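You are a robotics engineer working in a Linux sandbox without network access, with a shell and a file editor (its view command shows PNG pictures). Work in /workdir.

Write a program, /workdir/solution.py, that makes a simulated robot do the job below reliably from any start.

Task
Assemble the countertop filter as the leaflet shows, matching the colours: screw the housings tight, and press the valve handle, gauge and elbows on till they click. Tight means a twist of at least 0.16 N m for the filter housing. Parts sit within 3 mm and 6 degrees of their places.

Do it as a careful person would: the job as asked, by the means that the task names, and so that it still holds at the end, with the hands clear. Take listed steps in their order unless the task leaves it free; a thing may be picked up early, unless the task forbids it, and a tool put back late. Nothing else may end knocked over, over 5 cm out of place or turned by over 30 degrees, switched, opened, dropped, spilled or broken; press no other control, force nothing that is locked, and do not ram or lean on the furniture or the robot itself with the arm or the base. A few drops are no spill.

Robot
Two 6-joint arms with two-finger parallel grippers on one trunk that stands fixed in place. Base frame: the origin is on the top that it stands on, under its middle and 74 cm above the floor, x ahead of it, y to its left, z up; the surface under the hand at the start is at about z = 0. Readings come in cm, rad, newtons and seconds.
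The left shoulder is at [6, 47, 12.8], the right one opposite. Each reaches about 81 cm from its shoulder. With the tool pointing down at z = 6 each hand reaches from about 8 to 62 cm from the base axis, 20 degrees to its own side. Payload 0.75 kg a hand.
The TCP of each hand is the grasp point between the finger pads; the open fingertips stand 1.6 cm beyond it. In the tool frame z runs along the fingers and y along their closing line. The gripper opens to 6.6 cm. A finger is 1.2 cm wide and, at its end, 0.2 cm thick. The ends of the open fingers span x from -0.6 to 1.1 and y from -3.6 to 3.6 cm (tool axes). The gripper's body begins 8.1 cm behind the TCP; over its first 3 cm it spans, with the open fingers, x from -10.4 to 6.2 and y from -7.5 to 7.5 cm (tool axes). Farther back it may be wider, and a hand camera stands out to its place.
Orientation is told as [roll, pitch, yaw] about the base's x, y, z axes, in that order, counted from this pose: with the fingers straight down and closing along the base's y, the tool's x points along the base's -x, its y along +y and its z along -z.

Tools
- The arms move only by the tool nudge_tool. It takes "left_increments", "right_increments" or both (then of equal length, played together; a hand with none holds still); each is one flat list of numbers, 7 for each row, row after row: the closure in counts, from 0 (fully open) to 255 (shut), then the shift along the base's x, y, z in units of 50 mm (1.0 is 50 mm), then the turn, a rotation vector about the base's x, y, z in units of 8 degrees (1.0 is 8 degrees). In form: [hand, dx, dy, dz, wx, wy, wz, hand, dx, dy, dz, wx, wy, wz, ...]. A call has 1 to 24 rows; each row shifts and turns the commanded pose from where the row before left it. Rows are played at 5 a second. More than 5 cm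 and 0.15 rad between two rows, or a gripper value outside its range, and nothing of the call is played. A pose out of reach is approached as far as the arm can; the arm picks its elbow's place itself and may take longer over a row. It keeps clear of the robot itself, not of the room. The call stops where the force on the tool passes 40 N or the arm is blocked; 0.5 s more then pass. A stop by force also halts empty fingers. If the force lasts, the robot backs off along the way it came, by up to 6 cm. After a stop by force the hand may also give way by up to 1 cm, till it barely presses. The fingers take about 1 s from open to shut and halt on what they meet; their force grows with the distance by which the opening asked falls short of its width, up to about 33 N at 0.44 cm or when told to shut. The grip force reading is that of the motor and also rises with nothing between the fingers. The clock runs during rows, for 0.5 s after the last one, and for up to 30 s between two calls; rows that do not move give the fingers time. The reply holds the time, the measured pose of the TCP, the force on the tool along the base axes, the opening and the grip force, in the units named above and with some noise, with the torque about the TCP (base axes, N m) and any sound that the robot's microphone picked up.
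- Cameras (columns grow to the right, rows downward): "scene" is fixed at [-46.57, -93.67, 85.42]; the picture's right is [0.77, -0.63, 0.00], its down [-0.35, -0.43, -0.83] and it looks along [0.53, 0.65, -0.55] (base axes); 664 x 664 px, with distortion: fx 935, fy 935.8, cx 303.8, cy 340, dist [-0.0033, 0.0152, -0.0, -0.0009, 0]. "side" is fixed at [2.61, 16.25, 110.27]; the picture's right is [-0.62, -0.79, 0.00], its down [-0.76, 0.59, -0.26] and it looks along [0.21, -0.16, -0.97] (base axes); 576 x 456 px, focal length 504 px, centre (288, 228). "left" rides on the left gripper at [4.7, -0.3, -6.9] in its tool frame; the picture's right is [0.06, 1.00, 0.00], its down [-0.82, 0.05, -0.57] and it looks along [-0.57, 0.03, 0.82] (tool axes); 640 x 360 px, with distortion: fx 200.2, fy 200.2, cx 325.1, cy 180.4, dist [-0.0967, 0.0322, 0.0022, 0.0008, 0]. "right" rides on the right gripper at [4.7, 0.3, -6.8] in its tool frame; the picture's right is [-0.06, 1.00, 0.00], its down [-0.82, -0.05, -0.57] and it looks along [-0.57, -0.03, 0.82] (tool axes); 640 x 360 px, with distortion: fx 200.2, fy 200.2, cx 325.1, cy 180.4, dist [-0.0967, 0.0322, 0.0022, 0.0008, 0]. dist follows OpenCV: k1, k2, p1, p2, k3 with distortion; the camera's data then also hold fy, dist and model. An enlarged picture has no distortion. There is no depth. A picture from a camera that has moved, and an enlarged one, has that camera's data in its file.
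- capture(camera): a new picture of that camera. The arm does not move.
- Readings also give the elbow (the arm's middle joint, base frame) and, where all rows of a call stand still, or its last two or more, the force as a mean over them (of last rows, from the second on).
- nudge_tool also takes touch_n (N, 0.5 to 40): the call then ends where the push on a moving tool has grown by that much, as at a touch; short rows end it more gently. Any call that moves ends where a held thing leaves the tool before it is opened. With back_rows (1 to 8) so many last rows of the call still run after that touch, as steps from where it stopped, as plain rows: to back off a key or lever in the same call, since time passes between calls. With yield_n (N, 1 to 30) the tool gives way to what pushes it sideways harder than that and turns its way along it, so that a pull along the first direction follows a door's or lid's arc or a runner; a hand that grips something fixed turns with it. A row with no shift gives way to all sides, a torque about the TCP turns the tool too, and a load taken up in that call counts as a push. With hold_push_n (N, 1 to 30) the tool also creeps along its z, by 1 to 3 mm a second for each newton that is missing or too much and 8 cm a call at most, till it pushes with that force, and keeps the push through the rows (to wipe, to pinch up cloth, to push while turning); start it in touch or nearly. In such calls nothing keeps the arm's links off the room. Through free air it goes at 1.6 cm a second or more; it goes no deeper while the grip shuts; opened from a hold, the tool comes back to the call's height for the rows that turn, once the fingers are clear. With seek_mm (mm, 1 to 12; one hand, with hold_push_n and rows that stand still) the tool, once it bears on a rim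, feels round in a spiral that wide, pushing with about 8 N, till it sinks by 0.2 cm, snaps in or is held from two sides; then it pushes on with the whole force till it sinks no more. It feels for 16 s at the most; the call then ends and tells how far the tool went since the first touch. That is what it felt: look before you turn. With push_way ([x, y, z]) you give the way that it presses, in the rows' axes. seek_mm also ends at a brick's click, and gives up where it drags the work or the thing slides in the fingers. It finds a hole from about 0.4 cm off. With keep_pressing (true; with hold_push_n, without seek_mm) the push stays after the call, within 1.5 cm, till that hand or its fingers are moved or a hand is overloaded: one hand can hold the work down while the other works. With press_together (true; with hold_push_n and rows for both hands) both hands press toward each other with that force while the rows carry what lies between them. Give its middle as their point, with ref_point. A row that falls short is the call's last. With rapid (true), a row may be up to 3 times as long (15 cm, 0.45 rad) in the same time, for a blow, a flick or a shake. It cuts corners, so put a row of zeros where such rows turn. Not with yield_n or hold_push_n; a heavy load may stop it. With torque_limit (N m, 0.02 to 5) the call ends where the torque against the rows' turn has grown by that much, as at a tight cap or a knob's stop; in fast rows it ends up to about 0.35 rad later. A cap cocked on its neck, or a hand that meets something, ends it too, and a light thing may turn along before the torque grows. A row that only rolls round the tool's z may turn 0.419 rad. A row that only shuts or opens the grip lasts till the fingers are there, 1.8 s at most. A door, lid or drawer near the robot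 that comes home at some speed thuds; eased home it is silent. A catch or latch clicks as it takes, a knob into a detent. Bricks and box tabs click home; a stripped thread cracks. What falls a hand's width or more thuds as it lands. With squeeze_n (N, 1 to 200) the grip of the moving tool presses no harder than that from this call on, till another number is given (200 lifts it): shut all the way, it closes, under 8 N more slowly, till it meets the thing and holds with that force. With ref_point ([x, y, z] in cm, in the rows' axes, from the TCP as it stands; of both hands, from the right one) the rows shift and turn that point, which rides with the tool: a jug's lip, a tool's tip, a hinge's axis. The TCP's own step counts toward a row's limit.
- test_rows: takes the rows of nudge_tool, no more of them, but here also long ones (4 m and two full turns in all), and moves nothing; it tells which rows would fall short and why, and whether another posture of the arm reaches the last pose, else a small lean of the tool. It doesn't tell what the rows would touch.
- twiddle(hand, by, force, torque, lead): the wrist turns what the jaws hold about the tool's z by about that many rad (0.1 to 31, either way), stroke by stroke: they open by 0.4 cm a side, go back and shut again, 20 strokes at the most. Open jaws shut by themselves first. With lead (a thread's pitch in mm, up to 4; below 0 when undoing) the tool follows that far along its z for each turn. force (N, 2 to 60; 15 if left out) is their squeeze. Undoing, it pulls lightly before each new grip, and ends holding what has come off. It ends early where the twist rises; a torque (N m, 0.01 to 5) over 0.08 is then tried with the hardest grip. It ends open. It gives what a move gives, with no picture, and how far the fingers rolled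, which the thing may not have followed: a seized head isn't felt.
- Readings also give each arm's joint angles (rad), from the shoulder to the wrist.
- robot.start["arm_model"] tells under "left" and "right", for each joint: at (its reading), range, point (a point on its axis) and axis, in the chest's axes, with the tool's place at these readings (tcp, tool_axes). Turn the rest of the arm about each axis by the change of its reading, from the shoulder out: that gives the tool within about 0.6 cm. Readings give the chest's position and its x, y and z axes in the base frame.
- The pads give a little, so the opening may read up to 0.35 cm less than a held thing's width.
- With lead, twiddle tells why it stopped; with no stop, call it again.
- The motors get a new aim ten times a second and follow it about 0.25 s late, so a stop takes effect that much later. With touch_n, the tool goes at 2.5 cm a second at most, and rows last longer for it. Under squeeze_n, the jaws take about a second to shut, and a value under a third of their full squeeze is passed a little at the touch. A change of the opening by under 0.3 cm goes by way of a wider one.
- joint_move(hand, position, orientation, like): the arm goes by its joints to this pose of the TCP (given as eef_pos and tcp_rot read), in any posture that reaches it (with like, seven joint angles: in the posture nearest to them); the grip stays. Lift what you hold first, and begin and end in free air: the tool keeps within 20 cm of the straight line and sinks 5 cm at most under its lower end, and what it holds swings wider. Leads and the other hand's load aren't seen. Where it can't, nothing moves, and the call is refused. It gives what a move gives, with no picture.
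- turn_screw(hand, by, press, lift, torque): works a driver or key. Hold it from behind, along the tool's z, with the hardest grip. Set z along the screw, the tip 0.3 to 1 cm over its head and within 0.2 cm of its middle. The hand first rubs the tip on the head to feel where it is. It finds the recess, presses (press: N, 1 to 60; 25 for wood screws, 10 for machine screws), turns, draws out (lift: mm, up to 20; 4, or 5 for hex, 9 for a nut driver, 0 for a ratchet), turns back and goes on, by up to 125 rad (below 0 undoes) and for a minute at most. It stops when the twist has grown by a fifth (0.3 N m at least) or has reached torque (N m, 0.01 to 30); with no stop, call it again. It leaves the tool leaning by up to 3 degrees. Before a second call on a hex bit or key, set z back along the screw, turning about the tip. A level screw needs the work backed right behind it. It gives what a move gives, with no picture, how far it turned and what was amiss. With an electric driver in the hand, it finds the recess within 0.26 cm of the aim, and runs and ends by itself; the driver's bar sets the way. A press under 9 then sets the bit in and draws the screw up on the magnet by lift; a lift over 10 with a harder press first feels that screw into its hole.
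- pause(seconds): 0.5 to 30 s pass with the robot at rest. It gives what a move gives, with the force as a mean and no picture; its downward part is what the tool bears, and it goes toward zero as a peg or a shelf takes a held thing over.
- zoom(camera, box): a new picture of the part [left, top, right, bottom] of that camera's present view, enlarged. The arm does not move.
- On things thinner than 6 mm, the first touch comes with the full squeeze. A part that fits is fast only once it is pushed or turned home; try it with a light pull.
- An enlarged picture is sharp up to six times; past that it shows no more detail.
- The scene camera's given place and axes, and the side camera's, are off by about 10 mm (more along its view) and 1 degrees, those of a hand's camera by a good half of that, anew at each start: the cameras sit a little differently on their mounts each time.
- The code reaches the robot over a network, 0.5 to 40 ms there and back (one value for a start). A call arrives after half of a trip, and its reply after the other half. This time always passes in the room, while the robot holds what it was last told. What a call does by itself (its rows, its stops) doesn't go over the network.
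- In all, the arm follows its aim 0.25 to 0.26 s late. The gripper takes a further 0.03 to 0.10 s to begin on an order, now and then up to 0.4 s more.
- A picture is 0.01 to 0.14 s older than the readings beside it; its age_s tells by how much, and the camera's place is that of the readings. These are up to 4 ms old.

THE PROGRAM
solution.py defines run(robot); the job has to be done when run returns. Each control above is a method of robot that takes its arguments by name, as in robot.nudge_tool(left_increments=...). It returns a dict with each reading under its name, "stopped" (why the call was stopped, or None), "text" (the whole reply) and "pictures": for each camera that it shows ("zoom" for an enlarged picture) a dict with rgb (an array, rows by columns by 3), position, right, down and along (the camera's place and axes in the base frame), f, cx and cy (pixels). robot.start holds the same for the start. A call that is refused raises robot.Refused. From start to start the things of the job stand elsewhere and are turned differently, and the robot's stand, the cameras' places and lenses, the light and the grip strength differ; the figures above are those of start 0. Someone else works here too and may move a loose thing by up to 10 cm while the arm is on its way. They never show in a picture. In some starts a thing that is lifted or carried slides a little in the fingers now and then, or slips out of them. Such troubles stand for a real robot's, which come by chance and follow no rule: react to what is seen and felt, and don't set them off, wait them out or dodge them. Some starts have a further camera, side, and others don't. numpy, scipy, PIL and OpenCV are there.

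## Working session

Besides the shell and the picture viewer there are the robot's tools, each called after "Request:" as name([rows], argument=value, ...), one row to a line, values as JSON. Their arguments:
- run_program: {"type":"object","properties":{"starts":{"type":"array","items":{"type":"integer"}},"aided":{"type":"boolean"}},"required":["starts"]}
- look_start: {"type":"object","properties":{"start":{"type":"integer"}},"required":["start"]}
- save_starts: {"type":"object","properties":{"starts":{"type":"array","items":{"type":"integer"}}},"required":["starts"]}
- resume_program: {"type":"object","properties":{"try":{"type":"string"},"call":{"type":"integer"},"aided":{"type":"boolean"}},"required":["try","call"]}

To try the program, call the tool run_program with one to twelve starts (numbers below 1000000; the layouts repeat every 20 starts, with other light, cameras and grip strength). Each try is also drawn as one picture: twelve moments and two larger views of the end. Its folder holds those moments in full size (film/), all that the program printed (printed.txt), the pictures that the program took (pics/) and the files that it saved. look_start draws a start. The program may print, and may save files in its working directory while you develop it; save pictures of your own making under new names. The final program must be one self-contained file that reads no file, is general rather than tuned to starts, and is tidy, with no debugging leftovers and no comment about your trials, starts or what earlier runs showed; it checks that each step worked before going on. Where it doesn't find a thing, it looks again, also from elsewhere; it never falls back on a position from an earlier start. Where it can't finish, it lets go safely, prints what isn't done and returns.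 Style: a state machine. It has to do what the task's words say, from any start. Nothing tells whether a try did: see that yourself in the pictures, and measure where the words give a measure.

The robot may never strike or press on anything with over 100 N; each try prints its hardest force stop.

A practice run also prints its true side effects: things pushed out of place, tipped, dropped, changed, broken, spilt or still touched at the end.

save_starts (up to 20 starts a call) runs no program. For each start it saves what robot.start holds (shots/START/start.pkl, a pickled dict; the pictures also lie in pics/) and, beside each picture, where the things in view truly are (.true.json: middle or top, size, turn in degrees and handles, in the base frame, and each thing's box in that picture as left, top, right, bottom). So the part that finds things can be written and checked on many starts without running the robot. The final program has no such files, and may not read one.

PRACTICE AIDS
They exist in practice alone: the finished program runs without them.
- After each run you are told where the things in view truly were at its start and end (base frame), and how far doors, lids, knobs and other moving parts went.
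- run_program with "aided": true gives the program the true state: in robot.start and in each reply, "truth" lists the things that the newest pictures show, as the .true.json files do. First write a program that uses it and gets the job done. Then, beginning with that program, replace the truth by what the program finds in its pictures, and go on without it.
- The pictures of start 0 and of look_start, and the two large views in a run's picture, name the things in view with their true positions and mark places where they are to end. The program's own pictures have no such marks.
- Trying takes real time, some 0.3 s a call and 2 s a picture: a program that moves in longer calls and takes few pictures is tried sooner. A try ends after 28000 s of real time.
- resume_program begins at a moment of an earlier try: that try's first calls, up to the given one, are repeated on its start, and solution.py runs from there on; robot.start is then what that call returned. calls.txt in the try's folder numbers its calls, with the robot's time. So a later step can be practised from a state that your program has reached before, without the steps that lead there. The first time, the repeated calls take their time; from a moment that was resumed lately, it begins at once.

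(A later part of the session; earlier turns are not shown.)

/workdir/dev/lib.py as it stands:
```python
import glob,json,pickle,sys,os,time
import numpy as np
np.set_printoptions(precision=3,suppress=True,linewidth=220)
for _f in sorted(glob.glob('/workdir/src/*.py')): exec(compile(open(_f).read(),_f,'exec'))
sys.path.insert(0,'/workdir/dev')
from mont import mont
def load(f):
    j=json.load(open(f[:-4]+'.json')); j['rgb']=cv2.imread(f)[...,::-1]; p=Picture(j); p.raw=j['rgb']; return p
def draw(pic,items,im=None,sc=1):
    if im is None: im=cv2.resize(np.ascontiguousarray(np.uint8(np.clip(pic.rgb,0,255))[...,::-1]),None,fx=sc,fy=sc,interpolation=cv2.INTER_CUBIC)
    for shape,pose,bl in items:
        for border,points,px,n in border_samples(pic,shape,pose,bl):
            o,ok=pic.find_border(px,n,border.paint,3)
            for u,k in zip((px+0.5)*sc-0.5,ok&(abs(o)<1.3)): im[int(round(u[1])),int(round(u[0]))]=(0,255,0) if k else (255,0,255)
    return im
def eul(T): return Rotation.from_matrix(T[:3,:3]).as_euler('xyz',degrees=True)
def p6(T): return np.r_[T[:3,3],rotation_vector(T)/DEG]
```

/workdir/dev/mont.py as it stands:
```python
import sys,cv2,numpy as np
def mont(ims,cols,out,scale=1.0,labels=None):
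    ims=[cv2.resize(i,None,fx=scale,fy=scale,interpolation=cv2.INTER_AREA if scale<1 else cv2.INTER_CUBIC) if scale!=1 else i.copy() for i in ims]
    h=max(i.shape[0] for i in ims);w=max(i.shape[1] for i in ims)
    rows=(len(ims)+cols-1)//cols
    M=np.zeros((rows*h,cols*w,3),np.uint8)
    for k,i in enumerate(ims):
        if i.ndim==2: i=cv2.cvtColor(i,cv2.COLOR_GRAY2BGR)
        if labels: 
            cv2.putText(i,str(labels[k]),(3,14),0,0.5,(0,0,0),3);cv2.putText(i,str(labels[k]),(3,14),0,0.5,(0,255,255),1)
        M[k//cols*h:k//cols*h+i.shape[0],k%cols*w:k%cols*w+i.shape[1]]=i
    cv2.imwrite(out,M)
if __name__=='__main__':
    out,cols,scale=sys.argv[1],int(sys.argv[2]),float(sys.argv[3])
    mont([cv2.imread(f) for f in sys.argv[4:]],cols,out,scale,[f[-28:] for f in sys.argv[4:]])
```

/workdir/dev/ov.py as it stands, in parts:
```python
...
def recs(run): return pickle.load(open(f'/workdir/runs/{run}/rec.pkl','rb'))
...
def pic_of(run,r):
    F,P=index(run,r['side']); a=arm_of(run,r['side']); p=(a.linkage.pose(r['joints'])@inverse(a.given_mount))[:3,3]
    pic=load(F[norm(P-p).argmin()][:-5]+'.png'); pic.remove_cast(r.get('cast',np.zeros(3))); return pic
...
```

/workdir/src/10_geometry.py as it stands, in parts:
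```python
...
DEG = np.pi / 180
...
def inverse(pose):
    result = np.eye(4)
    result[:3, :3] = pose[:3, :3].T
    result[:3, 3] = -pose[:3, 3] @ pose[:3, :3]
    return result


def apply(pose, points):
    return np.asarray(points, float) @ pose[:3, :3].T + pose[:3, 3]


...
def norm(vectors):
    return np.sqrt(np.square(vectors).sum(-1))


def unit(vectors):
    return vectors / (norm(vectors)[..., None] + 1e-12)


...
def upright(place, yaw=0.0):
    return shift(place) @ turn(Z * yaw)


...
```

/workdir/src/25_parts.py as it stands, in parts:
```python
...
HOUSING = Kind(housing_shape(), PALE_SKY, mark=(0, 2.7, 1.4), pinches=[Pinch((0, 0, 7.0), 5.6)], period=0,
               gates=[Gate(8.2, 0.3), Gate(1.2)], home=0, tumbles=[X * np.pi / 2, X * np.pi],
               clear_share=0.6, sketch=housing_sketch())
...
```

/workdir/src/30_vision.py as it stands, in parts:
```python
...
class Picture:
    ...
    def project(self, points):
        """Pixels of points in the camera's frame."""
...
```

```bash
cd /workdir && cat src/90_*; cat dev/e_log.py; cat dev/pr.sh; cat dev/ov.py
```

```text
# ---------------------------------------------------------------------------
# The state machine
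# ---------------------------------------------------------------------------

STATIONS = [(26, 15, 28, -15), (41, 10, 28, 0), (41, 45, 28, 0), (41, 76, 28, 0), (26, 62, 28, -15)]
MOST_SETBACKS, MOST_PLANS = 8, 14
SCREW_SQUEEZE, STOP_TORQUE, TIGHT_TORQUE = 20, 0.25, 0.3


class State(Enum):
    SURVEY = auto()
    CHOOSE = auto()
    SEARCH = auto()
    PLAN = auto()
    APPROACH = auto()
    GRASP = auto()
    SET_DOWN = auto()
    INSERT = auto()
    PRESS = auto()
    RELEASE = auto()
    SCREW = auto()
    CHECK = auto()
    RECOVER = auto()
    FINISH = auto()
    END = auto()


class Assembly:
    """Each state is the method of its name, and returns the next state. A setback leads to RECOVER."""

    def __init__(self, robot):
        self.robot = robot
        self.room = Room([Arm(robot, side) for side in ("left", "right")], list_jobs())
        self.arm, self.job = self.room.arms[0], self.room.jobs[0]
        self.part = self.leg = None
        self.held = None  # the part's pose in the tool's frame
        self.foot = None  # the foot's pose as the working hand saw it last
        self.fast = False  # whether the part has clicked or is screwed tight
        self.plans = 0

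    def run(self):
        state = State.SURVEY
        while state is not State.END:
            try:
                state = getattr(self, state.name.lower())()
            except (Setback, self.robot.Refused) as setback:
                print(f"{self.job.name}, {state.name.lower()}: {setback}")
                self.job.setbacks += 1
                state = State.RECOVER if self.job.setbacks <= MOST_SETBACKS else State.FINISH

    # Moves and looks that the states share

    def use(self, arm):
        if arm is not self.arm:
            self.park()
        self.arm = arm

    def park(self):
        self.go(parking(self.arm))

    def go(self, tool):
        self.arm.set_opening(FULL_WIDTH)
        travel(self.arm, self.reachable(tool, PAD), self.room.obstacles(self.arm))

    def reachable(self, tool, pivot):
        tool = self.arm.eased(tool, pivot, 0.3)
        if tool is None:
            raise Setback("the place is out of reach")
        return tool

    def carry(self, pose):
        tool = self.reachable(pose @ inverse(self.held), self.held[:3, 3])
        travel(self.arm, tool, self.room.obstacles(self.arm, self.part), apply(self.held, self.job.kind.shape.points[::3]))

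    def steer_hand(self, tool):
        self.arm.steer(self.reachable(tool, PAD), PAD)

    def steer_part(self, pose, push=0.0):
        self.arm.steer(self.reachable(pose @ inverse(self.held), self.held[:3, 3]), self.held[:3, 3], push)

    def let_go(self, opening):
        self.arm.grip(opening)
        self.held = None
        lift(self.arm, self.job.kind.top(self.part.pose) + 4.5)

    def see_part(self, reach, turned=False):
        """Look at the part that rests under the hand."""
        kind = self.job.kind
        fit = locate(self.arm.look(), kind, self.part.pose, self.room.screens(self.part) + self.room.frame(), reach, turned)
        if fit.share < 0.65 * kind.clear_share:
            raise Setback("the part isn't where it was")
        self.part.pose = fit.pose

    def see_held(self, view):
        kind = self.job.kind
        if not self.grips(self.leg.start.hold):
            raise Setback("the part isn't between the fingers")
        things = [(solid, self.foot) for solid in FOOT.solids]
        fit = refit(view, kind, self.arm.pose @ self.held, things, [0.05] * 3 + [0.3] * 3)
        if fit.share < 0.5 * kind.clear_share:
            raise Setback("the part doesn't show in the hand")
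        self.part.pose, self.held = fit.pose, inverse(self.arm.pose) @ fit.pose

    def see_foot(self, view):
        things = self.room.screens(self.part) + [(solid, self.part.pose) for solid in self.job.kind.screens]
        fit = track_foot(view, self.foot, things, (0.012, 0.012, 0.03, 0.6, 0.6, 0.4))
        if fit.share < 0.45 or fit.shown < 60:
            raise Setback("the foot isn't where it was")
        self.foot, self.room.foot = fit.pose, upright([*fit.pose[:2, 3], PLATE_TOP], yaw_of(fit.pose))

    def sight(self):
        """Where the held part's underside is, counted from the plate at its seat."""
        view = self.arm.look()
        self.see_held(view)
        self.see_foot(view)
        return (inverse(self.foot @ self.job.seat(0)) @ self.part.pose)[:3, 3]

    def seat(self, height):
        """The part's pose over its seat, in the turn that the leg ends with."""
        spin = yaw_of(inverse(self.foot) @ self.leg.end.pose)
        return self.foot @ self.job.seat(height) @ turn(Z * (spin - wrap(spin, self.job.kind.period or YAW_STEP)))

    def grips(self, hold):
        return -0.7 < self.arm.width - hold.pinch.width < 0.45

    def clicked(self):
        return "snap" in self.arm.heard or "click" in self.arm.heard

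    def tour(self, arm, stations):
        self.use(arm)
        views = []
        for radius, heading, height, lean in stations:
            travel(arm, arm.station(radius, heading * DEG, height, lean * DEG), self.room.obstacles(arm), lowest=18)
            views.append(arm.look())
        return views

    # The states

    def survey(self):
        room, views = self.room, []
        for arm in room.arms:
            views.append(arm.look())
            arm.reset(shift(Z * 4) @ arm.pose)
            travel(arm, parking(arm), room.obstacles(arm), lowest=18)
        for arm in room.arms:
            views += self.tour(arm, STATIONS)
            arm.mount = find_mount(arm, [view for view in views if view.arm is arm])
        guess = find_foot(views)
        if guess is None:
            raise Setback("the foot doesn't show")
        sightings = [(view, track_foot(view, guess)) for view in views]
        sightings = [(view, fit) for view, fit in sightings if fit.share > 0.55 and fit.shown > 80]
        room.foot = self.foot = calibrate(room.arms, sightings)
        for arm in room.arms:
            arm.cast = find_cast([(view, fit) for view, fit in sightings if view.arm is arm])
        for view in views:
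            view.picture.remove_cast(view.arm.cast)
        room.leaflet = find_leaflet(views)
        for kind in PLAINEST_FIRST:
            parts = [part for part in room.parts if part.kind is kind]
            for part, fit in zip(parts, find_parts(views, kind, False, table_points(0.3) + Z * 0.2, room.screens() + room.frame(), len(parts))):
                if fit.share > 0.35:
                    part.pose = fit.pose
        room.spots = find_spots(views, room.screens() + room.frame())
        return State.CHOOSE

    def choose(self):
        """The leaflet's next step; within a step the far seats go first, while nothing stands in front of them."""
        def order(job):
            place = (self.room.foot @ job.seat(0))[:3, 3]
            return job.step, -min(norm(place - arm.linkage.shoulder) for arm in self.room.arms)

        jobs = [job for job in self.room.jobs if not job.done]
        if not jobs:
            return State.FINISH
        self.job, self.part, self.fast, self.plans = min(jobs, key=order), None, False, 0
        return State.PLAN

    def search(self):
        return State.FINISH

    def plan(self):
        parts = [part for part in self.room.parts if part.kind is self.job.kind]
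        self.plans += 1
        if self.plans > MOST_PLANS:
            return State.FINISH
        if any(part.pose is None for part in parts):
            return State.SEARCH
        self.leg, self.part = min(((plan_leg(self.room, self.job, part), part) for part in parts), key=lambda pair: pair[0].effort)
        if self.leg.effort == np.inf:
            raise Setback("no hand can bring the part to its seat")
        return State.APPROACH

    def over_part(self, gap):
        """The tool's pose with the fingertips a gap above the part."""
        tool = self.part.pose @ self.leg.start.hold.tool
        return shift(Z * (self.job.kind.top(self.part.pose) + gap + 0.4 - apply(tool, PAD)[2])) @ tool

    def approach(self):
        self.use(self.leg.start.hold.arm)
        self.part.pose = planned = self.leg.start.pose
        self.go(self.over_part(3.5))
        self.see_part(2.4, turned=True)
        twist = wrap(yaw_of(self.part.pose @ inverse(planned)), self.job.kind.period or 2 * np.pi)
        if abs(twist) > 8 * DEG or norm((self.part.pose - planned)[:2, 3]) > 1.5:
            return State.PLAN
        self.part.pose = self.part.pose @ turn(Z * (twist - yaw_of(self.part.pose @ inverse(planned))))
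        return State.GRASP

    def grasp(self):
        arm, hold = self.arm, self.leg.start.hold
        arm.set_opening(hold.pinch.opening)
        for goal, play in ((lambda: self.over_part(0.7), 0.35), (lambda: self.part.pose @ hold.tool, 0.15)):
            for _ in range(3):
                self.steer_hand(goal())
                self.see_part(0.6)
                miss = apply(goal(), PAD) - apply(arm.pose, PAD)
                if norm(miss * [1, 1, 0.6]) < play:
                    break
        self.held = inverse(arm.pose) @ self.part.pose
        self.held = shift(-Y * apply(self.held, hold.pinch.point)[1]) @ self.held
        arm.grip(0)
        if not self.grips(hold):
            raise Setback("the fingers didn't close on the part")
        lift(arm, arm.pose[2, 3] + 3.5)
        self.see_held(arm.look())
        return State.INSERT if self.leg.to_seat else State.SET_DOWN

    def set_down(self):
        goal = self.leg.end.pose
        self.carry(shift(Z * 3) @ goal)
        self.see_held(self.arm.look())
        for height in (1.0, -0.25):
            self.steer_part(shift(Z * height) @ goal)
        self.part.pose = self.arm.pose @ self.held
        self.part.pose = self.job.kind.resting(goal, apply(self.part.pose, self.job.kind.hull.middle) * [1, 1, 0])
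        self.let_go(self.leg.end.hold.pinch.opening)
        return State.PLAN

    def insert(self):
        kind = self.job.kind
        self.foot = self.room.foot
        self.carry(self.seat(kind.gates[0].height + 3))
        self.arm.heard = ""
        self.sight()
        for gate in kind.gates:
            for gap in (1.3, 0.5, 0.4, 0.35, 0.3, 0.3):
                self.steer_part(self.seat(gate.height + gap))
                offset = self.sight()
                if norm(offset[:2]) + 0.1 * (gap - 0.5) < gate.play:
                    break
        rest = kind.home + THREAD_LENGTH * (kind is HOUSING)
        for push in (1, 3, 5):
            self.steer_part(self.seat(rest - 0.1), push)
            if self.sight()[2] < rest + 0.4 or self.clicked():
                return State.PRESS if kind.home else State.RELEASE
        raise Setback("the part doesn't go down")

    def press(self):
        arm = self.arm
        for push in (8, 15, 22, 29):
            if not self.clicked():
                arm.move(shift(-0.2 * Z) @ arm.pose, push)
        arm.follow([arm.joints], 0.7)
        if not self.clicked():
            raise Setback("the part didn't click")
        self.fast = True
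        return State.RELEASE

    def release(self):
        self.let_go(self.leg.end.hold.pinch.opening)
        return State.SCREW if self.job.kind is HOUSING else State.CHECK

    def screw(self):
        stroke = plan_stroke(self.room, self.part, self.arm)
        self.use(stroke.hold.arm)
        arm, turned = self.arm, 0.0

        def tool(yaw, rise=0.0):
            height = max(THREAD_LENGTH - THREAD_PITCH * (turned + stroke.start - yaw) / (2 * np.pi), 0)
            return self.foot @ self.job.seat(height + rise) @ turn(Z * (yaw - yaw_of(self.foot))) @ stroke.hold.tool

        while not self.fast:
            if turned > 3 * np.pi * THREAD_LENGTH / THREAD_PITCH:
                raise Setback("the housing doesn't get tight")
            self.go(tool(stroke.start, 5.5))
            self.see_foot(arm.look())
            for rise in (3.2, 0):
                self.steer_hand(tool(stroke.start, rise))
            arm.grip(0, SCREW_SQUEEZE)
            if not self.grips(stroke.hold):
                raise Setback("the fingers didn't close on the housing")
            start, begun = arm.pose, arm.joints[5]
            way = [arm.joints_for(tool(yaw) @ inverse(tool(stroke.start)) @ start) for yaw in np.linspace(stroke.start, stroke.end, 60)]
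            try:
                arm.follow(way, 2.0, 3.0, torque_limit=STOP_TORQUE)
            except Halted as halt:
                print("halted", halt, arm.torque)
                self.fast = abs(arm.torque[2]) > TIGHT_TORQUE
            turned += abs(arm.joints[5] - begun)
            self.let_go(FULL_WIDTH)
        return State.CHECK

    def check(self):
        kind, view = self.job.kind, self.arm.look()
        self.see_foot(view)
        seat = self.seat(kind.home)
        fit = refit(view, kind, seat, [(solid, self.foot) for solid in FOOT.solids] + self.room.screens(self.part), [0.05] * 3 + [0.5] * 3)
        print("check", (inverse(seat) @ fit.pose)[:3, 3], rotation_vector(inverse(seat) @ fit.pose) / DEG, fit.share)
        self.job.done = True
        self.room.parts.remove(self.part)
        return State.CHOOSE

    def recover(self):
        return State.FINISH

    def finish(self):
        undone = [job.name for job in self.room.jobs if not job.done]
        print("Not done: " + ", ".join(undone) if undone else "The filter is assembled.")
        if not undone:
            self.park()
        return State.END


def run(robot):
    Assembly(robot).run()


# ---- dev instrumentation ----
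import time as _time, pickle as _pickle, sys as _sys
np.set_printoptions(precision=2, suppress=True, linewidth=220)
_NAMES={'sediment cartridge':CARTRIDGES['sediment'],'carbon cartridge':CARTRIDGES['carbon'],'ceramic cartridge':CARTRIDGES['ceramic'],'filter housing':HOUSING,'valve handle':HANDLE,'pressure gauge':GAUGE,'red elbow':ELBOWS['red'],'blue elbow':ELBOWS['blue']}
_KN={v:k for k,v in _NAMES.items()}
class _Spy:
    def __init__(s,r): s.r=r; s.start=r.start; s.Refused=r.Refused; s.n=0; s.truth=[]; s.t=0; s.pics=0
    def __getattr__(s,k):
        def f(**a):
            s.n+=1; r=getattr(s.r,k)(**a); s.t=r.get('time',s.t)
            if k in('capture','zoom'): s.truth=r.get('truth',[]); s.pics+=1
            if r.get('stopped') or r.get('heard') or 'out of reach' in r.get('text',''): print('   !',s.n,r.get('stopped'),r.get('heard'),[l for l in r['text'].split('\n') if not l.startswith(('left','right','chest','time'))][:3])
            return r
        return f
def _tp(t):
    T=upright([*t['centre'][:2],t['foot_top_z'][0]+(3 if t['name']=='filter foot' else 0)],t.get('yaw',0)*DEG)
    return T@shift(Y*0.53) if 'elbow' in t['name'] else T
def _p6(T): return f'{T[:3,3]}{(rotation_vector(T)/DEG).round(1)}'
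def _rel(T): return f'{T[:3,3]} tilt{(T[:2,2]/DEG).round(1)} yaw {yaw_of(T)/DEG:.1f}'
_last={}
def _wrapf(name):
    f=globals()[name]
    def g(*a,**k):
        r=f(*a,**k); _last[name]=r; return r
    globals()[name]=g
for _n in('refit','locate'): _wrapf(_n)
_fit=View.fit
def _vfit(s,shape,*a,**k):
    r=_fit(s,shape,*a,**k)
    if shape is FOOT: _last['foot']=r
    return r
View.fit=_vfit
_look=Arm.look
def _alook(s,*a,**k):
    v=_look(s,*a,**k); _last['view']=v; return v
Arm.look=_alook
_REC=[]
def _note(s,what):
    v=_last['view']; _REC.append(dict(n=s.robot.n,what=what,side=v.arm.side,camera=v.camera,mount=v.arm.mount,width=v.width,kind=_KN[s.job.kind],part=s.part and s.part.pose,foot=s.foot,place=s.job.place,truth=s.robot.truth,placed=[(_KN[k],p) for k,p in s.room.placed(s.part)],aim=v.arm.aim,cast=v.arm.cast,joints=v.joints))
def _true_rel(s):
    F=[_tp(t) for t in s.robot.truth if t['name']=='filter foot']
    if F: _last['F']=F[0]
    P=[inverse(_last['F']@s.job.seat(0))@_tp(t) for t in s.robot.truth if t['name']==_KN[s.job.kind] and 'F' in _last]
    if not P: return ''
    T=min(P,key=lambda T:norm(T[:2,3])); return f' TRUE {T[:3,3]} yaw {yaw_of(T)/DEG:.1f}'
def _after(name,fn):
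    f=getattr(Assembly,name)
    def g(s,*a,**k):
        try: return f(s,*a,**k)
        finally:
            try: fn(s)
            except Exception as e: print('   log error',name,repr(e))
    setattr(Assembly,name,g)
def _l_sight(s):
    f=_last['foot']; _note(s,'sight')
    print(f"   {s.robot.n} sight {_rel(inverse(s.foot@s.job.seat(0))@s.part.pose)} sh {_last['refit'].share:.2f} foot {f.share:.2f}/{f.shown:.0f} d {f.doubt(np.r_[s.job.place,1.5]):.3f} Fz {s.arm.force[2]:.0f}"+_true_rel(s))
def _l_part(s):
    _note(s,'part'); print(f"   {s.robot.n} part {_rel(s.part.pose)} sh {_last['locate'].share:.2f} miss {apply(inverse(s.arm.pose)@s.part.pose@s.leg.start.hold.tool,PAD)-PAD}")
def _l_grasp(s):
    _note(s,'held'); print(f"   {s.robot.n} held w {s.arm.width} dev {_p6(shift(-PAD)@s.held@s.leg.start.hold.tool@shift(PAD))} sh {_last['refit'].share:.2f}")
def _l_plan(s):
    l=s.leg; h=l.start.hold
    print(f"   plan {h.arm.side} w {h.pinch.width} lean {np.degrees(np.arcsin(-h.tool[2,0])):.0f} eff {l.effort:.1f}={l.start.effort:.1f}+{l.end.effort:.1f} from {l.start.pose[:3,3].round(1)} to {'SEAT' if l.to_seat else ''}{l.end.pose[:3,3].round(1)}")
def _l_survey(s):
    r=s.room; print('   foot',_rel(r.foot),'leaflet',r.leaflet is not None and r.leaflet[:2,3],'spots',len(r.spots),*[(a.errors[:6]/DEG).round(1) for a in r.arms]); print('  ',*[f"{_KN[p.kind][:4]}{None if p.pose is None else p.pose[:2,3].round()}" for p in r.parts])
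for _n,_f in(('sight',_l_sight),('see_part',_l_part),('grasp',_l_grasp),('plan',_l_plan),('survey',_l_survey),('check',lambda s:(_note(s,'check'),print('   end'+_true_rel(s))))): _after(_n,_f)
_T0=_time.time()
def _state(name):
    f=getattr(Assembly,name)
    def g(s):
        if name!='choose': print(f'{name.upper()} {s.job.name} call {s.robot.n} t {s.robot.t:.0f} real {_time.time()-_T0:.0f}')
        if name in('choose','recover'): _keep(s,name)
        return f(s)
    setattr(Assembly,name,g)
for _s in State:
    if _s is not State.END: _state(_s.name.lower())
class _P(_pickle.Pickler):
    def persistent_id(s,o):
        if isinstance(o,_Spy): return 'robot'
        if isinstance(o,Kind): return _KN[o]
        if isinstance(o,Picture): return 'pic'
        if isinstance(o,type) and globals().get(o.__name__) is o: return 'class '+o.__name__
def _keep(s,name):
    with open(f'state{s.robot.n}_{name}.pkl','wb') as f: _P(f).dump(s.__dict__)
def _restore(robot,file):
    class U(_pickle.Unpickler):
        def persistent_load(s,k): return robot if k=='robot' else _NAMES[k] if k in _NAMES else None if k=='pic' else globals()[k[6:]]
    s=object.__new__(Assembly); s.__dict__.update(U(open(file,'rb')).load())
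    import re,os
    robot.n=int(re.search(r'state(\d+)_',file).group(1)); st=_pickle.load(open(os.path.dirname(file)+'/start.pkl','rb')); _pickle.dump(st,open('start.pkl','wb'))
    for a in s.room.arms: a.lens=Picture(st['pictures'][a.side])
    first=[State[file.split('_')[-1][:-4].upper()]]; sv=s.survey
    s.survey=lambda: first.pop() if first else sv()
    return s
RESUME=None
def run(robot):
    spy=_Spy(robot); out=_sys.stdout; _sys.stdout=open('log.txt','w',buffering=1)
    try:
        if RESUME: _restore(spy,RESUME).run()
        else: _pickle.dump(robot.start,open('start.pkl','wb')); Assembly(spy).run()
    finally: _pickle.dump(_REC,open('rec.pkl','wb')); _sys.stdout=out; print(*[l[:110] for l in open('log.txt').read().split('\n') if l[:1].islower() and not l.startswith(('check','halted')) or l.startswith(('Not','The'))][-8:],sep='\n')
#!/bin/sh
grep -v -e '^PLAN' -e '^GRASP' -e '^RELEASE' -e '^APPROACH' -e ^CHECK /workdir/runs/$1/log.txt | sed 's/  */ /g; s/\[ /[/g; s/ \]/]/g' | cut -c1-${2:-170}
from off import *
def recs(run): return pickle.load(open(f'/workdir/runs/{run}/rec.pkl','rb'))
@lru_cache(None)
def index(run,side):
    F=sorted(glob.glob(f"/workdir/runs/{run}/pics/*_{side}.json")); return F,np.array([json.load(open(f))['position'] for f in F])
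@lru_cache(None)
def arm_of(run,side):
    rb=Fake(0); rb.start=pickle.load(open(f'/workdir/runs/{run}/start.pkl','rb')); return Arm(rb,side)
def pic_of(run,r):
    F,P=index(run,r['side']); a=arm_of(run,r['side']); p=(a.linkage.pose(r['joints'])@inverse(a.given_mount))[:3,3]
    pic=load(F[norm(P-p).argmin()][:-5]+'.png'); pic.remove_cast(r.get('cast',np.zeros(3))); return pic
def overlay(run,r,sc=1):
    p=pic_of(run,r); c=inverse(r['camera']); k=NAMES[r['kind']]; bl=[(s,r['mount']) for s in finger_shape(r['width']).solids]+[(s,c@T) for kk,T in r['placed'] for s in NAMES[kk].screens]; items=[]
    if r['part'] is not None: items.append((k.shape,c@r['part'],bl)); bl=bl+[(s,c@r['part']) for s in k.screens]
    if r['what'] in('sight','check','foot'): items.append((FOOT,c@r['foot'],bl))
    im=draw(p,items,sc=sc); cv2.putText(im,f"{run} {r['n']} {r['what']}",(2,14),0,0.5,(0,255,255),1); return im
if __name__=='__main__':
    ims=[]; run=None; zoom=False
    for a in sys.argv[1:]:
        if 'start' in a: run=a; R=recs(run)
        elif a=='z': zoom=True
        else:
            r=min(R,key=lambda r:abs(r['n']-int(a))); im=overlay(run,r,2 if zoom else 1); ims.append(np.ascontiguousarray(im[:480,330:970]) if zoom else im)
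    mont(ims,min(len(ims),2 if len(ims)<5 else 3),'/workdir/v/a.png')
```

```bash
cd /workdir && dev/pr.sh 020_start0 | grep -v ' part ' | sed -n 1,200p; ls runs/020_start0; cat dev/off.py; cat dev/tab.py
```

```text
SURVEY sediment cartridge call 0 t 0 real 0
 foot [29.68 -2.78 3.] tilt[0. 0.] yaw 176.3 leaflet [51.63 -7.97] spots 729 [-0.7 0. -0.4 0.6 -0.4 -0.] [-0.9 0.1 -0.6 1.4 2.1 0.6]
 sedi[29. 18.] carb[41. 18.] cera[46. 26.] filt[28. -47.] filt[20. -22.] filt[36. -17.] valv[19. -14.] pres[21. 21.] red [46. 40.] blue[16. 10.]
 plan left w 3.5 lean 17 eff 3.5=0.8+2.7 from [28.6 18. 0.4] to SEAT[38.3 -6.1 3.]
 37 held w 3.51 dev [-0.02 0. 0.04][-0.5 0.3 0.2] sh 0.89
INSERT sediment cartridge call 37 t 81 real 95
 39 sight [0.13 -0.13 5.08] tilt[-0.4 0.4] yaw 120.2 sh 0.90 foot 0.88/259 d 0.022 Fz -3 TRUE [0.04 -0.05 5.] yaw -86.0
 41 sight [0.1 -0.16 3.42] tilt[-0.4 0.6] yaw 119.5 sh 0.83 foot 0.83/270 d 0.020 Fz 2 TRUE [0.04 -0.05 3.3] yaw -87.0
 43 sight [-0.01 -0.04 2.73] tilt[-0.3 0.1] yaw 119.8 sh 0.82 foot 0.84/276 d 0.020 Fz 2 TRUE [-0.06 0.04 2.7] yaw -86.0
 45 sight [0.03 -0.14 0.07] tilt[-0.6 0.6] yaw 120.1 sh 0.74 foot 0.82/296 d 0.017 Fz 2 TRUE [-0.06 0.04 0.] yaw -86.0
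check [-0.21 0.03 0.16] [0.13 0.76 -0.09] 0.8773982218062705
 end TRUE [-0.06 -0.06 0.] yaw -86.0
 plan left w 3.5 lean 10 eff 1.1=0.3+0.8 from [41.3 18.4 0.3] to SEAT[29.6 -5.7 3.]
 57 held w 3.48 dev [0.04 -0. 0.07][-0.7 0.2 -1.] sh 0.92
INSERT carbon cartridge call 57 t 113 real 133
 59 sight [0.2 -0.01 5.2] tilt[-0.4 0.1] yaw 119.6 sh 0.90 foot 0.88/472 d 0.018 Fz -3 TRUE [0.25 0.02 5.1] yaw -12.0
 61 sight [0. -0.11 3.41] tilt[-0. 0.4] yaw 120.1 sh 0.85 foot 0.88/480 d 0.016 Fz 2 TRUE [0.05 0.01 3.3] yaw -12.0
 63 sight [0.17 0. 2.85] tilt[-0.4 0.2] yaw 120.0 sh 0.85 foot 0.86/479 d 0.015 Fz 1 TRUE [0.15 0.01 2.8] yaw -12.0
 65 sight [-0.03 0.04 2.82] tilt[0.1 0.2] yaw 120.0 sh 0.83 foot 0.87/475 d 0.015 Fz 1 TRUE [-0.05 0.1 2.8] yaw -12.0
 67 sight [0.09 -0.06 0.07] tilt[-0.2 0.4] yaw 120.2 sh 0.92 foot 0.88/496 d 0.013 Fz 4 TRUE [0.05 0.01 0.] yaw -12.0
check [-0.05 -0.01 0.06] [-0.21 -0.03 -0.02] 0.8847637415621986
 end TRUE [0.05 0.01 0.] yaw -13.0
 plan left w 3.5 lean 5 eff 0.4=0.1+0.3 from [45.6 25.7 0.3] to SEAT[20.8 -5.1 3.]
 79 held w 3.48 dev [-0.05 -0. 0.1][0.4 0.2 -0.7] sh 0.87
INSERT ceramic cartridge call 79 t 143 real 169
 81 sight [0.17 -0.02 5.12] tilt[-0.3 -0.] yaw 104.4 sh 0.82 foot 0.92/443 d 0.019 Fz 1 TRUE [0.16 0.07 5.] yaw -95.0
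 83 sight [0.01 -0.05 3.8] tilt[-0. 0.3] yaw 104.9 sh 0.79 foot 0.92/446 d 0.017 Fz 1 TRUE [-0.04 0.06 3.7] yaw -94.0
 85 sight [0.01 -0.02 2.7] tilt[-0.1 0.2] yaw 104.5 sh 0.80 foot 0.93/439 d 0.016 Fz 0 TRUE [-0.04 0.06 2.6] yaw -94.0
 87 sight [0.08 -0.18 0.12] tilt[-0.5 1.1] yaw 104.1 sh 0.80 foot 0.93/406 d 0.014 Fz 10 TRUE [-0.03 -0.04 0.] yaw -94.0
check [-0.01 -0.02 0.12] [-0.33 -0.03 -0.07] 0.8617443012884042
 end TRUE [-0.03 -0.04 0.] yaw -94.0
 plan right w 5.6 lean 5 eff 0.7=0.1+0.6 from [20. -22.3 0.1] to SEAT[38.4 -6.2 3.]
 100 held w 5.28 dev [0.01 -0. -0.14][0. 0.4 0.5] sh 0.57
INSERT housing of the sediment cartridge call 100 t 186 real 222
 102 sight [-0.18 0.39 11.05] tilt[0.1 -0.3] yaw -89.4 sh 0.61 foot 0.93/342 d 0.032 Fz -3 TRUE [-0.19 0.53 11.5] yaw 175.0
 104 sight [-0.06 0. 9.27] tilt[-0.2 -0.1] yaw -89.8 sh 0.62 foot 0.90/365 d 0.028 Fz 1 TRUE [-0.07 0.24 9.8] yaw 175.0
 106 sight [-0.03 0.05 2.63] tilt[0. -0.] yaw -89.5 sh 0.46 foot 0.82/357 d 0.021 Fz 1 TRUE [-0.07 0.24 3.1] yaw 175.0
 108 sight [0.04 0.05 1.5] tilt[-0.1 0.2] yaw -89.8 sh 0.45 foot 0.83/344 d 0.021 Fz 0 TRUE [0.02 0.34 2.] yaw 174.0
 110 sight [-0.06 0.04 1.5] tilt[0.1 0.3] yaw -90.1 sh 0.47 foot 0.84/347 d 0.021 Fz -2 TRUE [-0.07 0.24 2.] yaw 174.0
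 112 sight [0.06 0.05 0.68] tilt[-0. 0.5] yaw -89.3 sh 0.54 foot 0.80/307 d 0.023 Fz 2 TRUE [0.02 0.34 1.2] yaw 175.0
SCREW housing of the sediment cartridge call 114 t 207 real 251
 ! 150 stopped in row 19 (right hand): the torque grew by the amount asked; the commanded pose is now the measured one None ['stopped in row 19 (right hand): the torque g
halted stopped in row 19 (right hand): the torque grew by the amount asked; the commanded pose is now the measured one [0. -0.18 -0.35]
check [0.24 -0.08 -0.42] [0.06 -2.32 0.23] 0.526148969889065
 end TRUE [-0.06 0.04 0.] yaw 180.0
 plan right w 5.6 lean 0 eff 0.5=0.0+0.4 from [36.4 -17.2 0.1] to SEAT[29.5 -5.5 3.]
 170 held w 5.31 dev [0.05 -0.01 0.33][-0.3 1.4 -4.6] sh 0.62
INSERT housing of the carbon cartridge call 170 t 340 real 388
 172 sight [-0.03 -0.47 12.26] tilt[-0.8 1.7] yaw -44.1 sh 0.63 foot 0.72/241 d 0.037 Fz 2 TRUE [-0.34 -0.21 12.7] yaw 151.0
 174 sight [-0.14 -0.44 10.62] tilt[-0.3 1.8] yaw -44.2 sh 0.65 foot 0.69/246 d 0.036 Fz 1 TRUE [-0.34 -0.21 11.1] yaw 151.0
 176 sight [-0.22 -0.37 9.31] tilt[0. 1.3] yaw -44.4 sh 0.64 foot 0.70/261 d 0.035 Fz 2 TRUE [-0.34 -0.21 9.8] yaw 151.0
 178 sight [-0.16 -0.4 9.26] tilt[0.1 1.3] yaw -44.4 sh 0.64 foot 0.70/263 d 0.036 Fz 0 TRUE [-0.34 -0.21 9.8] yaw 151.0
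 180 sight [-0.09 -0.56 9.38] tilt[0.2 1.3] yaw -44.2 sh 0.63 foot 0.70/262 d 0.034 Fz 1 TRUE [-0.23 -0.31 9.8] yaw 151.0
 182 sight [-0.1 -0.57 9.19] tilt[0.2 1.2] yaw -44.2 sh 0.63 foot 0.69/262 d 0.033 Fz 1 TRUE [-0.23 -0.31 9.7] yaw 151.0
 184 sight [0.02 -0.5 9.06] tilt[0. 1.1] yaw -44.3 sh 0.62 foot 0.70/264 d 0.033 Fz 1 TRUE [-0.13 -0.3 9.5] yaw 151.0
 186 sight [0.03 -0.47 3.52] tilt[0.1 1.6] yaw -44.3 sh 0.41 foot 0.60/261 d 0.027 Fz 1 TRUE [-0.14 -0.2 4.] yaw 151.0
 188 sight [0.02 -0.37 2.34] tilt[0. 1.1] yaw -44.1 sh 0.40 foot 0.61/258 d 0.024 Fz 1 TRUE [-0.14 -0.2 2.8] yaw 151.0
 190 sight [0.11 -0.34 1.83] tilt[0.4 0.6] yaw -44.1 sh 0.42 foot 0.60/253 d 0.025 Fz 1 TRUE [-0.04 -0.2 2.3] yaw 151.0
 192 sight [0.17 -0.28 1.61] tilt[0.3 0.5] yaw -44.1 sh 0.42 foot 0.59/249 d 0.024 Fz -0 TRUE [0.06 -0.09 2.1] yaw 151.0
 194 sight [0.22 -0.25 1.42] tilt[-0.4 1.1] yaw -44.0 sh 0.41 foot 0.61/254 d 0.023 Fz 0 TRUE [0.05 0.01 1.9] yaw 151.0
 196 sight [0.23 -0.24 1.69] tilt[-0.4 1.1] yaw -44.1 sh 0.42 foot 0.59/249 d 0.024 Fz -4 TRUE [0.05 0.01 2.2] yaw 151.0
 198 sight [0.15 -0.28 1.02] tilt[-0.1 1.4] yaw -44.1 sh 0.43 foot 0.63/252 d 0.023 Fz 1 TRUE [0.05 0.01 1.5] yaw 151.0
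SCREW housing of the carbon cartridge call 200 t 386 real 456
housing of the carbon cartridge, screw: the housing doesn't get tight
RECOVER housing of the carbon cartridge call 259 t 559 real 586
FINISH housing of the carbon cartridge call 259 t 559 real 586
Not done: housing of the carbon cartridge, housing of the ceramic cartridge, valve handle, gauge, red elbow, blue elbow
calls.txt
film
film.png
log.txt
pics
printed.txt
rec.pkl
solution.py
start.pkl
state153_choose.pkl
state259_recover.pkl
state27_choose.pkl
state48_choose.pkl
state70_choose.pkl
state90_choose.pkl
from lib import *
from tab import truth
NAMES={'sediment cartridge':CARTRIDGES['sediment'],'carbon cartridge':CARTRIDGES['carbon'],'ceramic cartridge':CARTRIDGES['ceramic'],'filter housing':HOUSING,'valve handle':HANDLE,'pressure gauge':GAUGE,'red elbow':ELBOWS['red'],'blue elbow':ELBOWS['blue']}
class Fake:
    def __init__(s,n): s.start=pickle.load(open(f'/workdir/shots/{n%20}/start.pkl','rb'))
def setup(run,count=6):
    n=int(run.split('start')[1]); rb=Fake(n)
    if os.path.exists(f'/workdir/runs/{run}/start.pkl'): rb.start=pickle.load(open(f'/workdir/runs/{run}/start.pkl','rb'))
    arms=[Arm(rb,h) for h in('left','right')]; views=[]
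    for a in arms:
        V=[]
        for f in sorted(glob.glob(f'/workdir/runs/{run}/pics/*_{a.side}.png'))[:count]:
            p=load(f); V.append(View(a,p,a.linkage.joints(p.pose@a.given_mount),6.6))
        a.mount=find_mount(a,V); views+=V
    return n,arms,views
def show(view,items,things=()):
    c=inverse(view.camera); return draw(view.picture,[(s,c@T,view.blockers(things)) for s,T in items])
def prep(run):
    f=f'/tmp/prep_{run}.pkl'; n,arms,views=setup(run); room=Room(arms,list_jobs())
    if os.path.exists(f): room.foot,room.leaflet,arms[0].errors,arms[1].errors,arms[0].cast,arms[1].cast=pickle.load(open(f,'rb'))
    else:
        F=find_foot(views); S=[(v,track_foot(v,F)) for v in views]; S=[s for s in S if s[1].share>0.55 and s[1].shown>80]
        room.foot=calibrate(arms,S); room.leaflet=find_leaflet(views)
        for a in arms: a.cast=find_cast([s for s in S if s[0].arm is a])
        pickle.dump((room.foot,room.leaflet,arms[0].errors,arms[1].errors,arms[0].cast,arms[1].cast),open(f,'wb'))
    for v in views: v.picture.remove_cast(v.arm.cast)
    return n,room,views,room.fixtures()+[(FOOT.borders[0],room.foot)]+[(s,room.foot) for s in FOOT.solids]
def crop(v,shape,pose,things,size=200,r=None,pts=None):
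    c=inverse(v.camera); uv=v.picture.project(apply(c@pose,shape.points if pts is None else pts)); m=(uv.min(0)+uv.max(0))/2; h=max(np.ptp(uv,axis=0).max()/2+5,12)
    im=draw(v.picture,[(shape,c@pose,v.blockers(things))],sc=3); return cv2.resize(cv2.getRectSubPix(im,(int(6*h),int(6*h)),tuple(map(float,3*m))),(size,size),interpolation=cv2.INTER_AREA)
import json,glob,pickle,sys,numpy as np
def truth(s):
    T={}
    for f in sorted(glob.glob(f'/workdir/shots/{s}/pics/*.true.json')):
        for t in json.load(open(f))['things']:
            T[(t['name'],tuple(t['centre']))]=t
    return list(T.values())
if __name__=='__main__':
  ab={'filter foot':'F','sediment cartridge':'sed','carbon cartridge':'car','ceramic cartridge':'cer','filter housing':'H','valve handle':'V','pressure gauge':'G','red elbow':'R','blue elbow':'B','teal parts tray':'tt','beige parts tray':'bt','filter leaflet':'L'}
  sizes={}
  for s in map(int,sys.argv[1:]):
    d=pickle.load(open(f'/workdir/shots/{s}/start.pkl','rb'))
    T=truth(s)
    o=list(ab)
    T.sort(key=lambda t:o.index(t['name']) if t['name'] in o else 99)
    print(s,'side' in d['pictures'],' '.join(f"{ab.get(t['name'],t['name'])}({t['centre'][0]:.0f},{t['centre'][1]:.0f}"+(f";{t['yaw']:.0f}" if ab.get(t['name']) in('F','V','G','R','B','L') else '')+')' for t in T))
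    for t in T: sizes.setdefault(t['name'],set()).add(tuple(t.get('size',())))
  print(sizes)
```

```bash
cd /workdir/dev && cat lib.py && python3 ov.py 020_start0 100 102 108 153 && python3 tab.py 0
```

```text
import glob,json,pickle,sys,os,time
import numpy as np
np.set_printoptions(precision=3,suppress=True,linewidth=220)
for _f in sorted(glob.glob('/workdir/src/*.py')): exec(compile(open(_f).read(),_f,'exec'))
sys.path.insert(0,'/workdir/dev')
from mont import mont
def load(f):
    j=json.load(open(f[:-4]+'.json')); j['rgb']=cv2.imread(f)[...,::-1]; p=Picture(j); p.raw=j['rgb']; return p
def draw(pic,items,im=None,sc=1):
    if im is None: im=cv2.resize(np.ascontiguousarray(np.uint8(np.clip(pic.rgb,0,255))[...,::-1]),None,fx=sc,fy=sc,interpolation=cv2.INTER_CUBIC)
    for shape,pose,bl in items:
        for border,points,px,n in border_samples(pic,shape,pose,bl):
            o,ok=pic.find_border(px,n,border.paint,3)
            for u,k in zip((px+0.5)*sc-0.5,ok&(abs(o)<1.3)): im[int(round(u[1])),int(round(u[0]))]=(0,255,0) if k else (255,0,255)
    return im
def eul(T): return Rotation.from_matrix(T[:3,:3]).as_euler('xyz',degrees=True)
def p6(T): return np.r_[T[:3,3],rotation_vector(T)/DEG]
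0 True F(30,-3;177) sed(29,18) car(41,18) cer(46,26) H(37,-17) H(28,-47) H(20,-22) V(19,-14;7) G(22,21;147) R(46,40;-81) B(16,10;104) tt(36,23) bt(33,-42) L(61,-8;-90)
{'filter foot': {(30.0, 13.6, 5.4)}, 'sediment cartridge': {(3.6, 3.6, 8.2)}, 'carbon cartridge': {(3.6, 3.6, 8.2)}, 'ceramic cartridge': {(3.6, 3.6, 8.2)}, 'filter housing': {(5.6, 5.6, 9.3)}, 'valve handle': {(4.4, 1.2, 1.6)}, 'pressure gauge': {(4.0, 4.0, 2.8)}, 'red elbow': {(1.7, 2.8, 3.1)}, 'blue elbow': {(1.7, 2.8, 3.1)}, 'teal parts tray': {(23.0, 27.0, 1.4)}, 'beige parts tray': {(23.0, 27.0, 1.2)}, 'filter leaflet': {(42.0, 19.3, 26.5)}}
```

View /workdir/v/a.png

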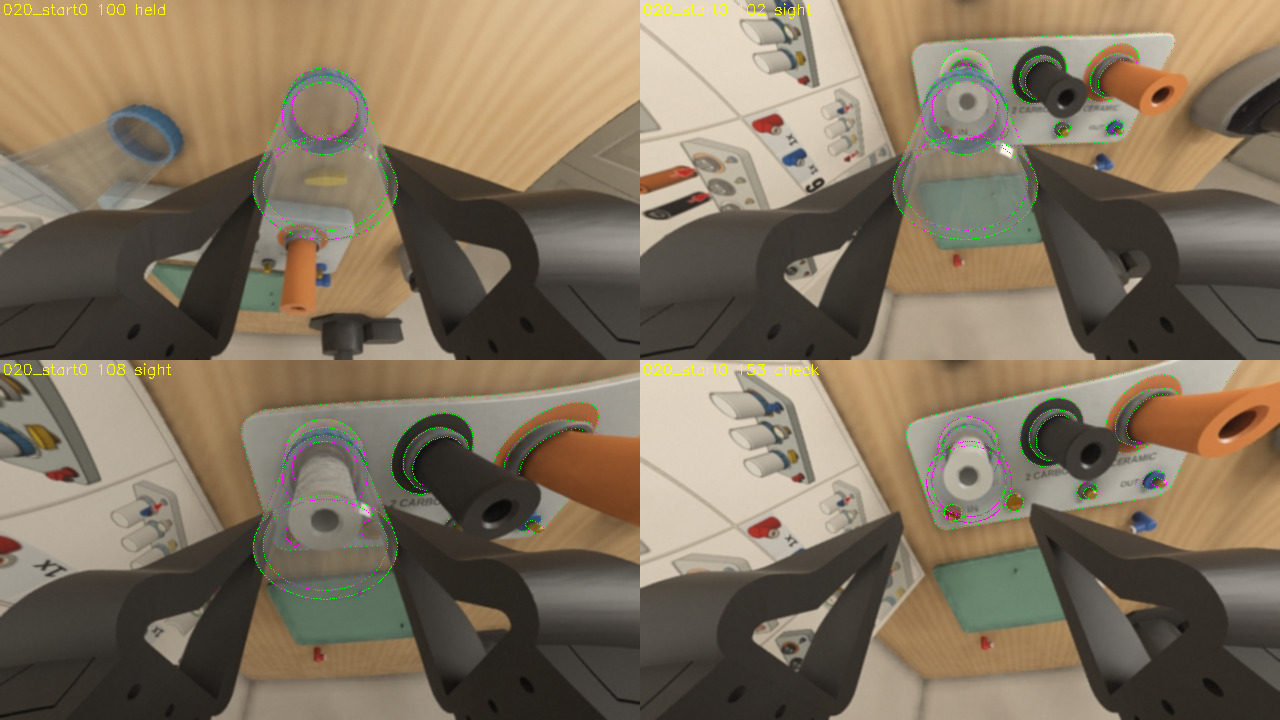

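```bash
cd /workdir/dev && cat > t20.py <<'E'
from ov import *
run='020_start0'; R=recs(run); ims=[]
for n in (92,96,100,102,108,153):
    r=min(R,key=lambda r:abs(r['n']-n)); p=pic_of(run,r); c=inverse(r['camera'])
    uv=p.project(apply(c@r['part'],HOUSING.shape.points)); m=(uv.min(0)+uv.max(0))/2; h=np.ptp(uv,axis=0).max()/2+8
    im=cv2.resize(cv2.getRectSubPix(np.ascontiguousarray(p.raw[...,::-1]),(int(2*h),int(2*h)),tuple(map(float,m))),(520,520),interpolation=cv2.INTER_CUBIC)
    cv2.putText(im,f"{r['n']} {r['what']}",(2,14),0,0.5,(0,255,255),1); ims.append(im)
mont(ims,3,'/workdir/v/a.png')
E
python3 t20.py
```

```text
(no output)
```

View /workdir/v/a.png

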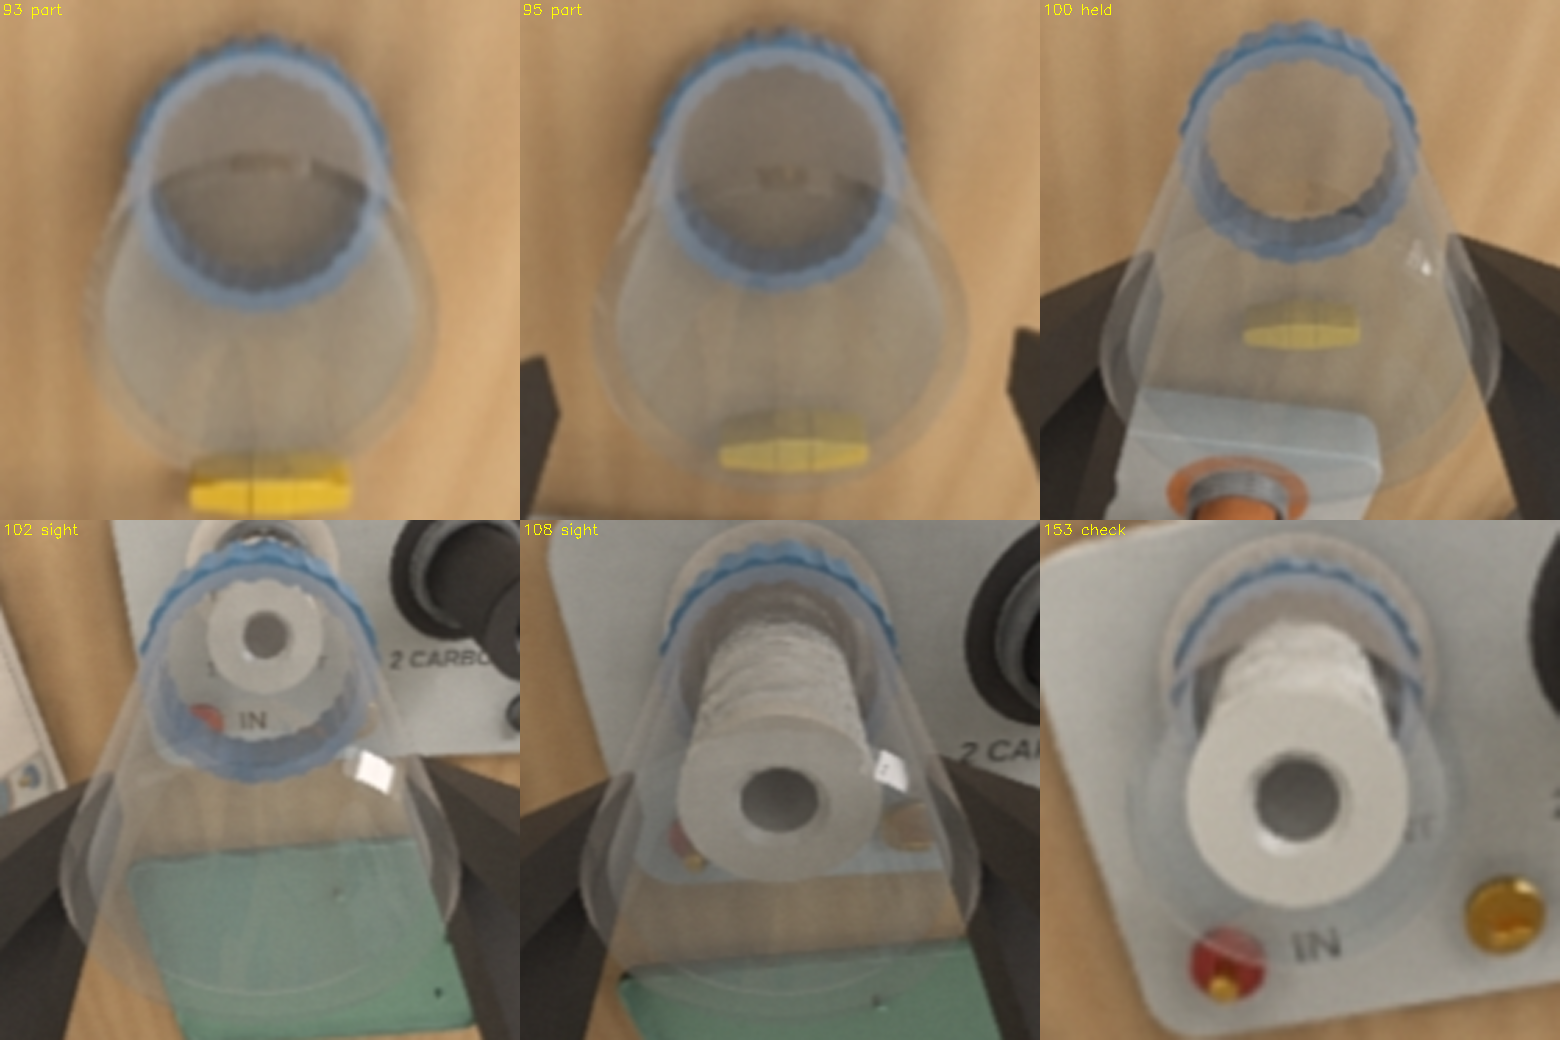

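```bash
cd /workdir/dev && cat > t21.py <<'E'
from ov import *
run='020_start0'; R=recs(run)
def tp(t):
    return upright([*t['centre'][:2],t['foot_top_z'][0]+(3 if t['name']=='filter foot' else 0)],t.get('yaw',0)*DEG)
ims=[]
for n in (102,108,172):
    r=min(R,key=lambda r:abs(r['n']-n)); p=pic_of(run,r); c=inverse(r['camera'])
    F=[tp(t) for t in r['truth'] if t['name']=='filter foot'][0]
    P=min([inverse(F)@tp(t) for t in r['truth'] if t['name']=='filter housing'],key=lambda T:norm(T[:2,3]-r['place']))
    T=r['part'].copy(); 
    # keep the bearing, take the true range
    cam=r['camera'][:3,3]; tr=(r['foot']@P)[:3,3]; T[:3,3]=cam+unit(T[:3,3]-cam)*norm(tr-cam); print(T[:3,3]-tr)
    for z in (0,1.2,1.6,9.0,9.3):
        a=np.linspace(0,2*np.pi,500); rad=np.linspace(3.3,2.0,131)
        pts=np.stack([rad[:,None]*np.cos(a),rad[:,None]*np.sin(a),np.full((131,500),z)],-1)
        uv=p.project(apply(c@T,pts)); im=cv2.remap(np.ascontiguousarray(p.raw[...,::-1]),np.float32(uv),None,cv2.INTER_CUBIC)
        im=cv2.convertScaleAbs(im,alpha=1.8,beta=-90)
        for q in (3.0,2.8,2.6,2.4,2.2): im[int(round((3.3-q)*100)),::8]=(0,0,255)
        cv2.putText(im,f"{n} z{z}",(2,12),0,0.4,(0,0,0),1); ims.append(im)
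ims=[ims[i*5+j] for j in range(5) for i in range(3)]
mont(ims,3,'/workdir/v/a.png')
E
python3 t21.py
```

```text
[-0.013 -0.021 -0.008]
[-0.022  0.087  0.032]
[-0.187  0.116  0.069]
```

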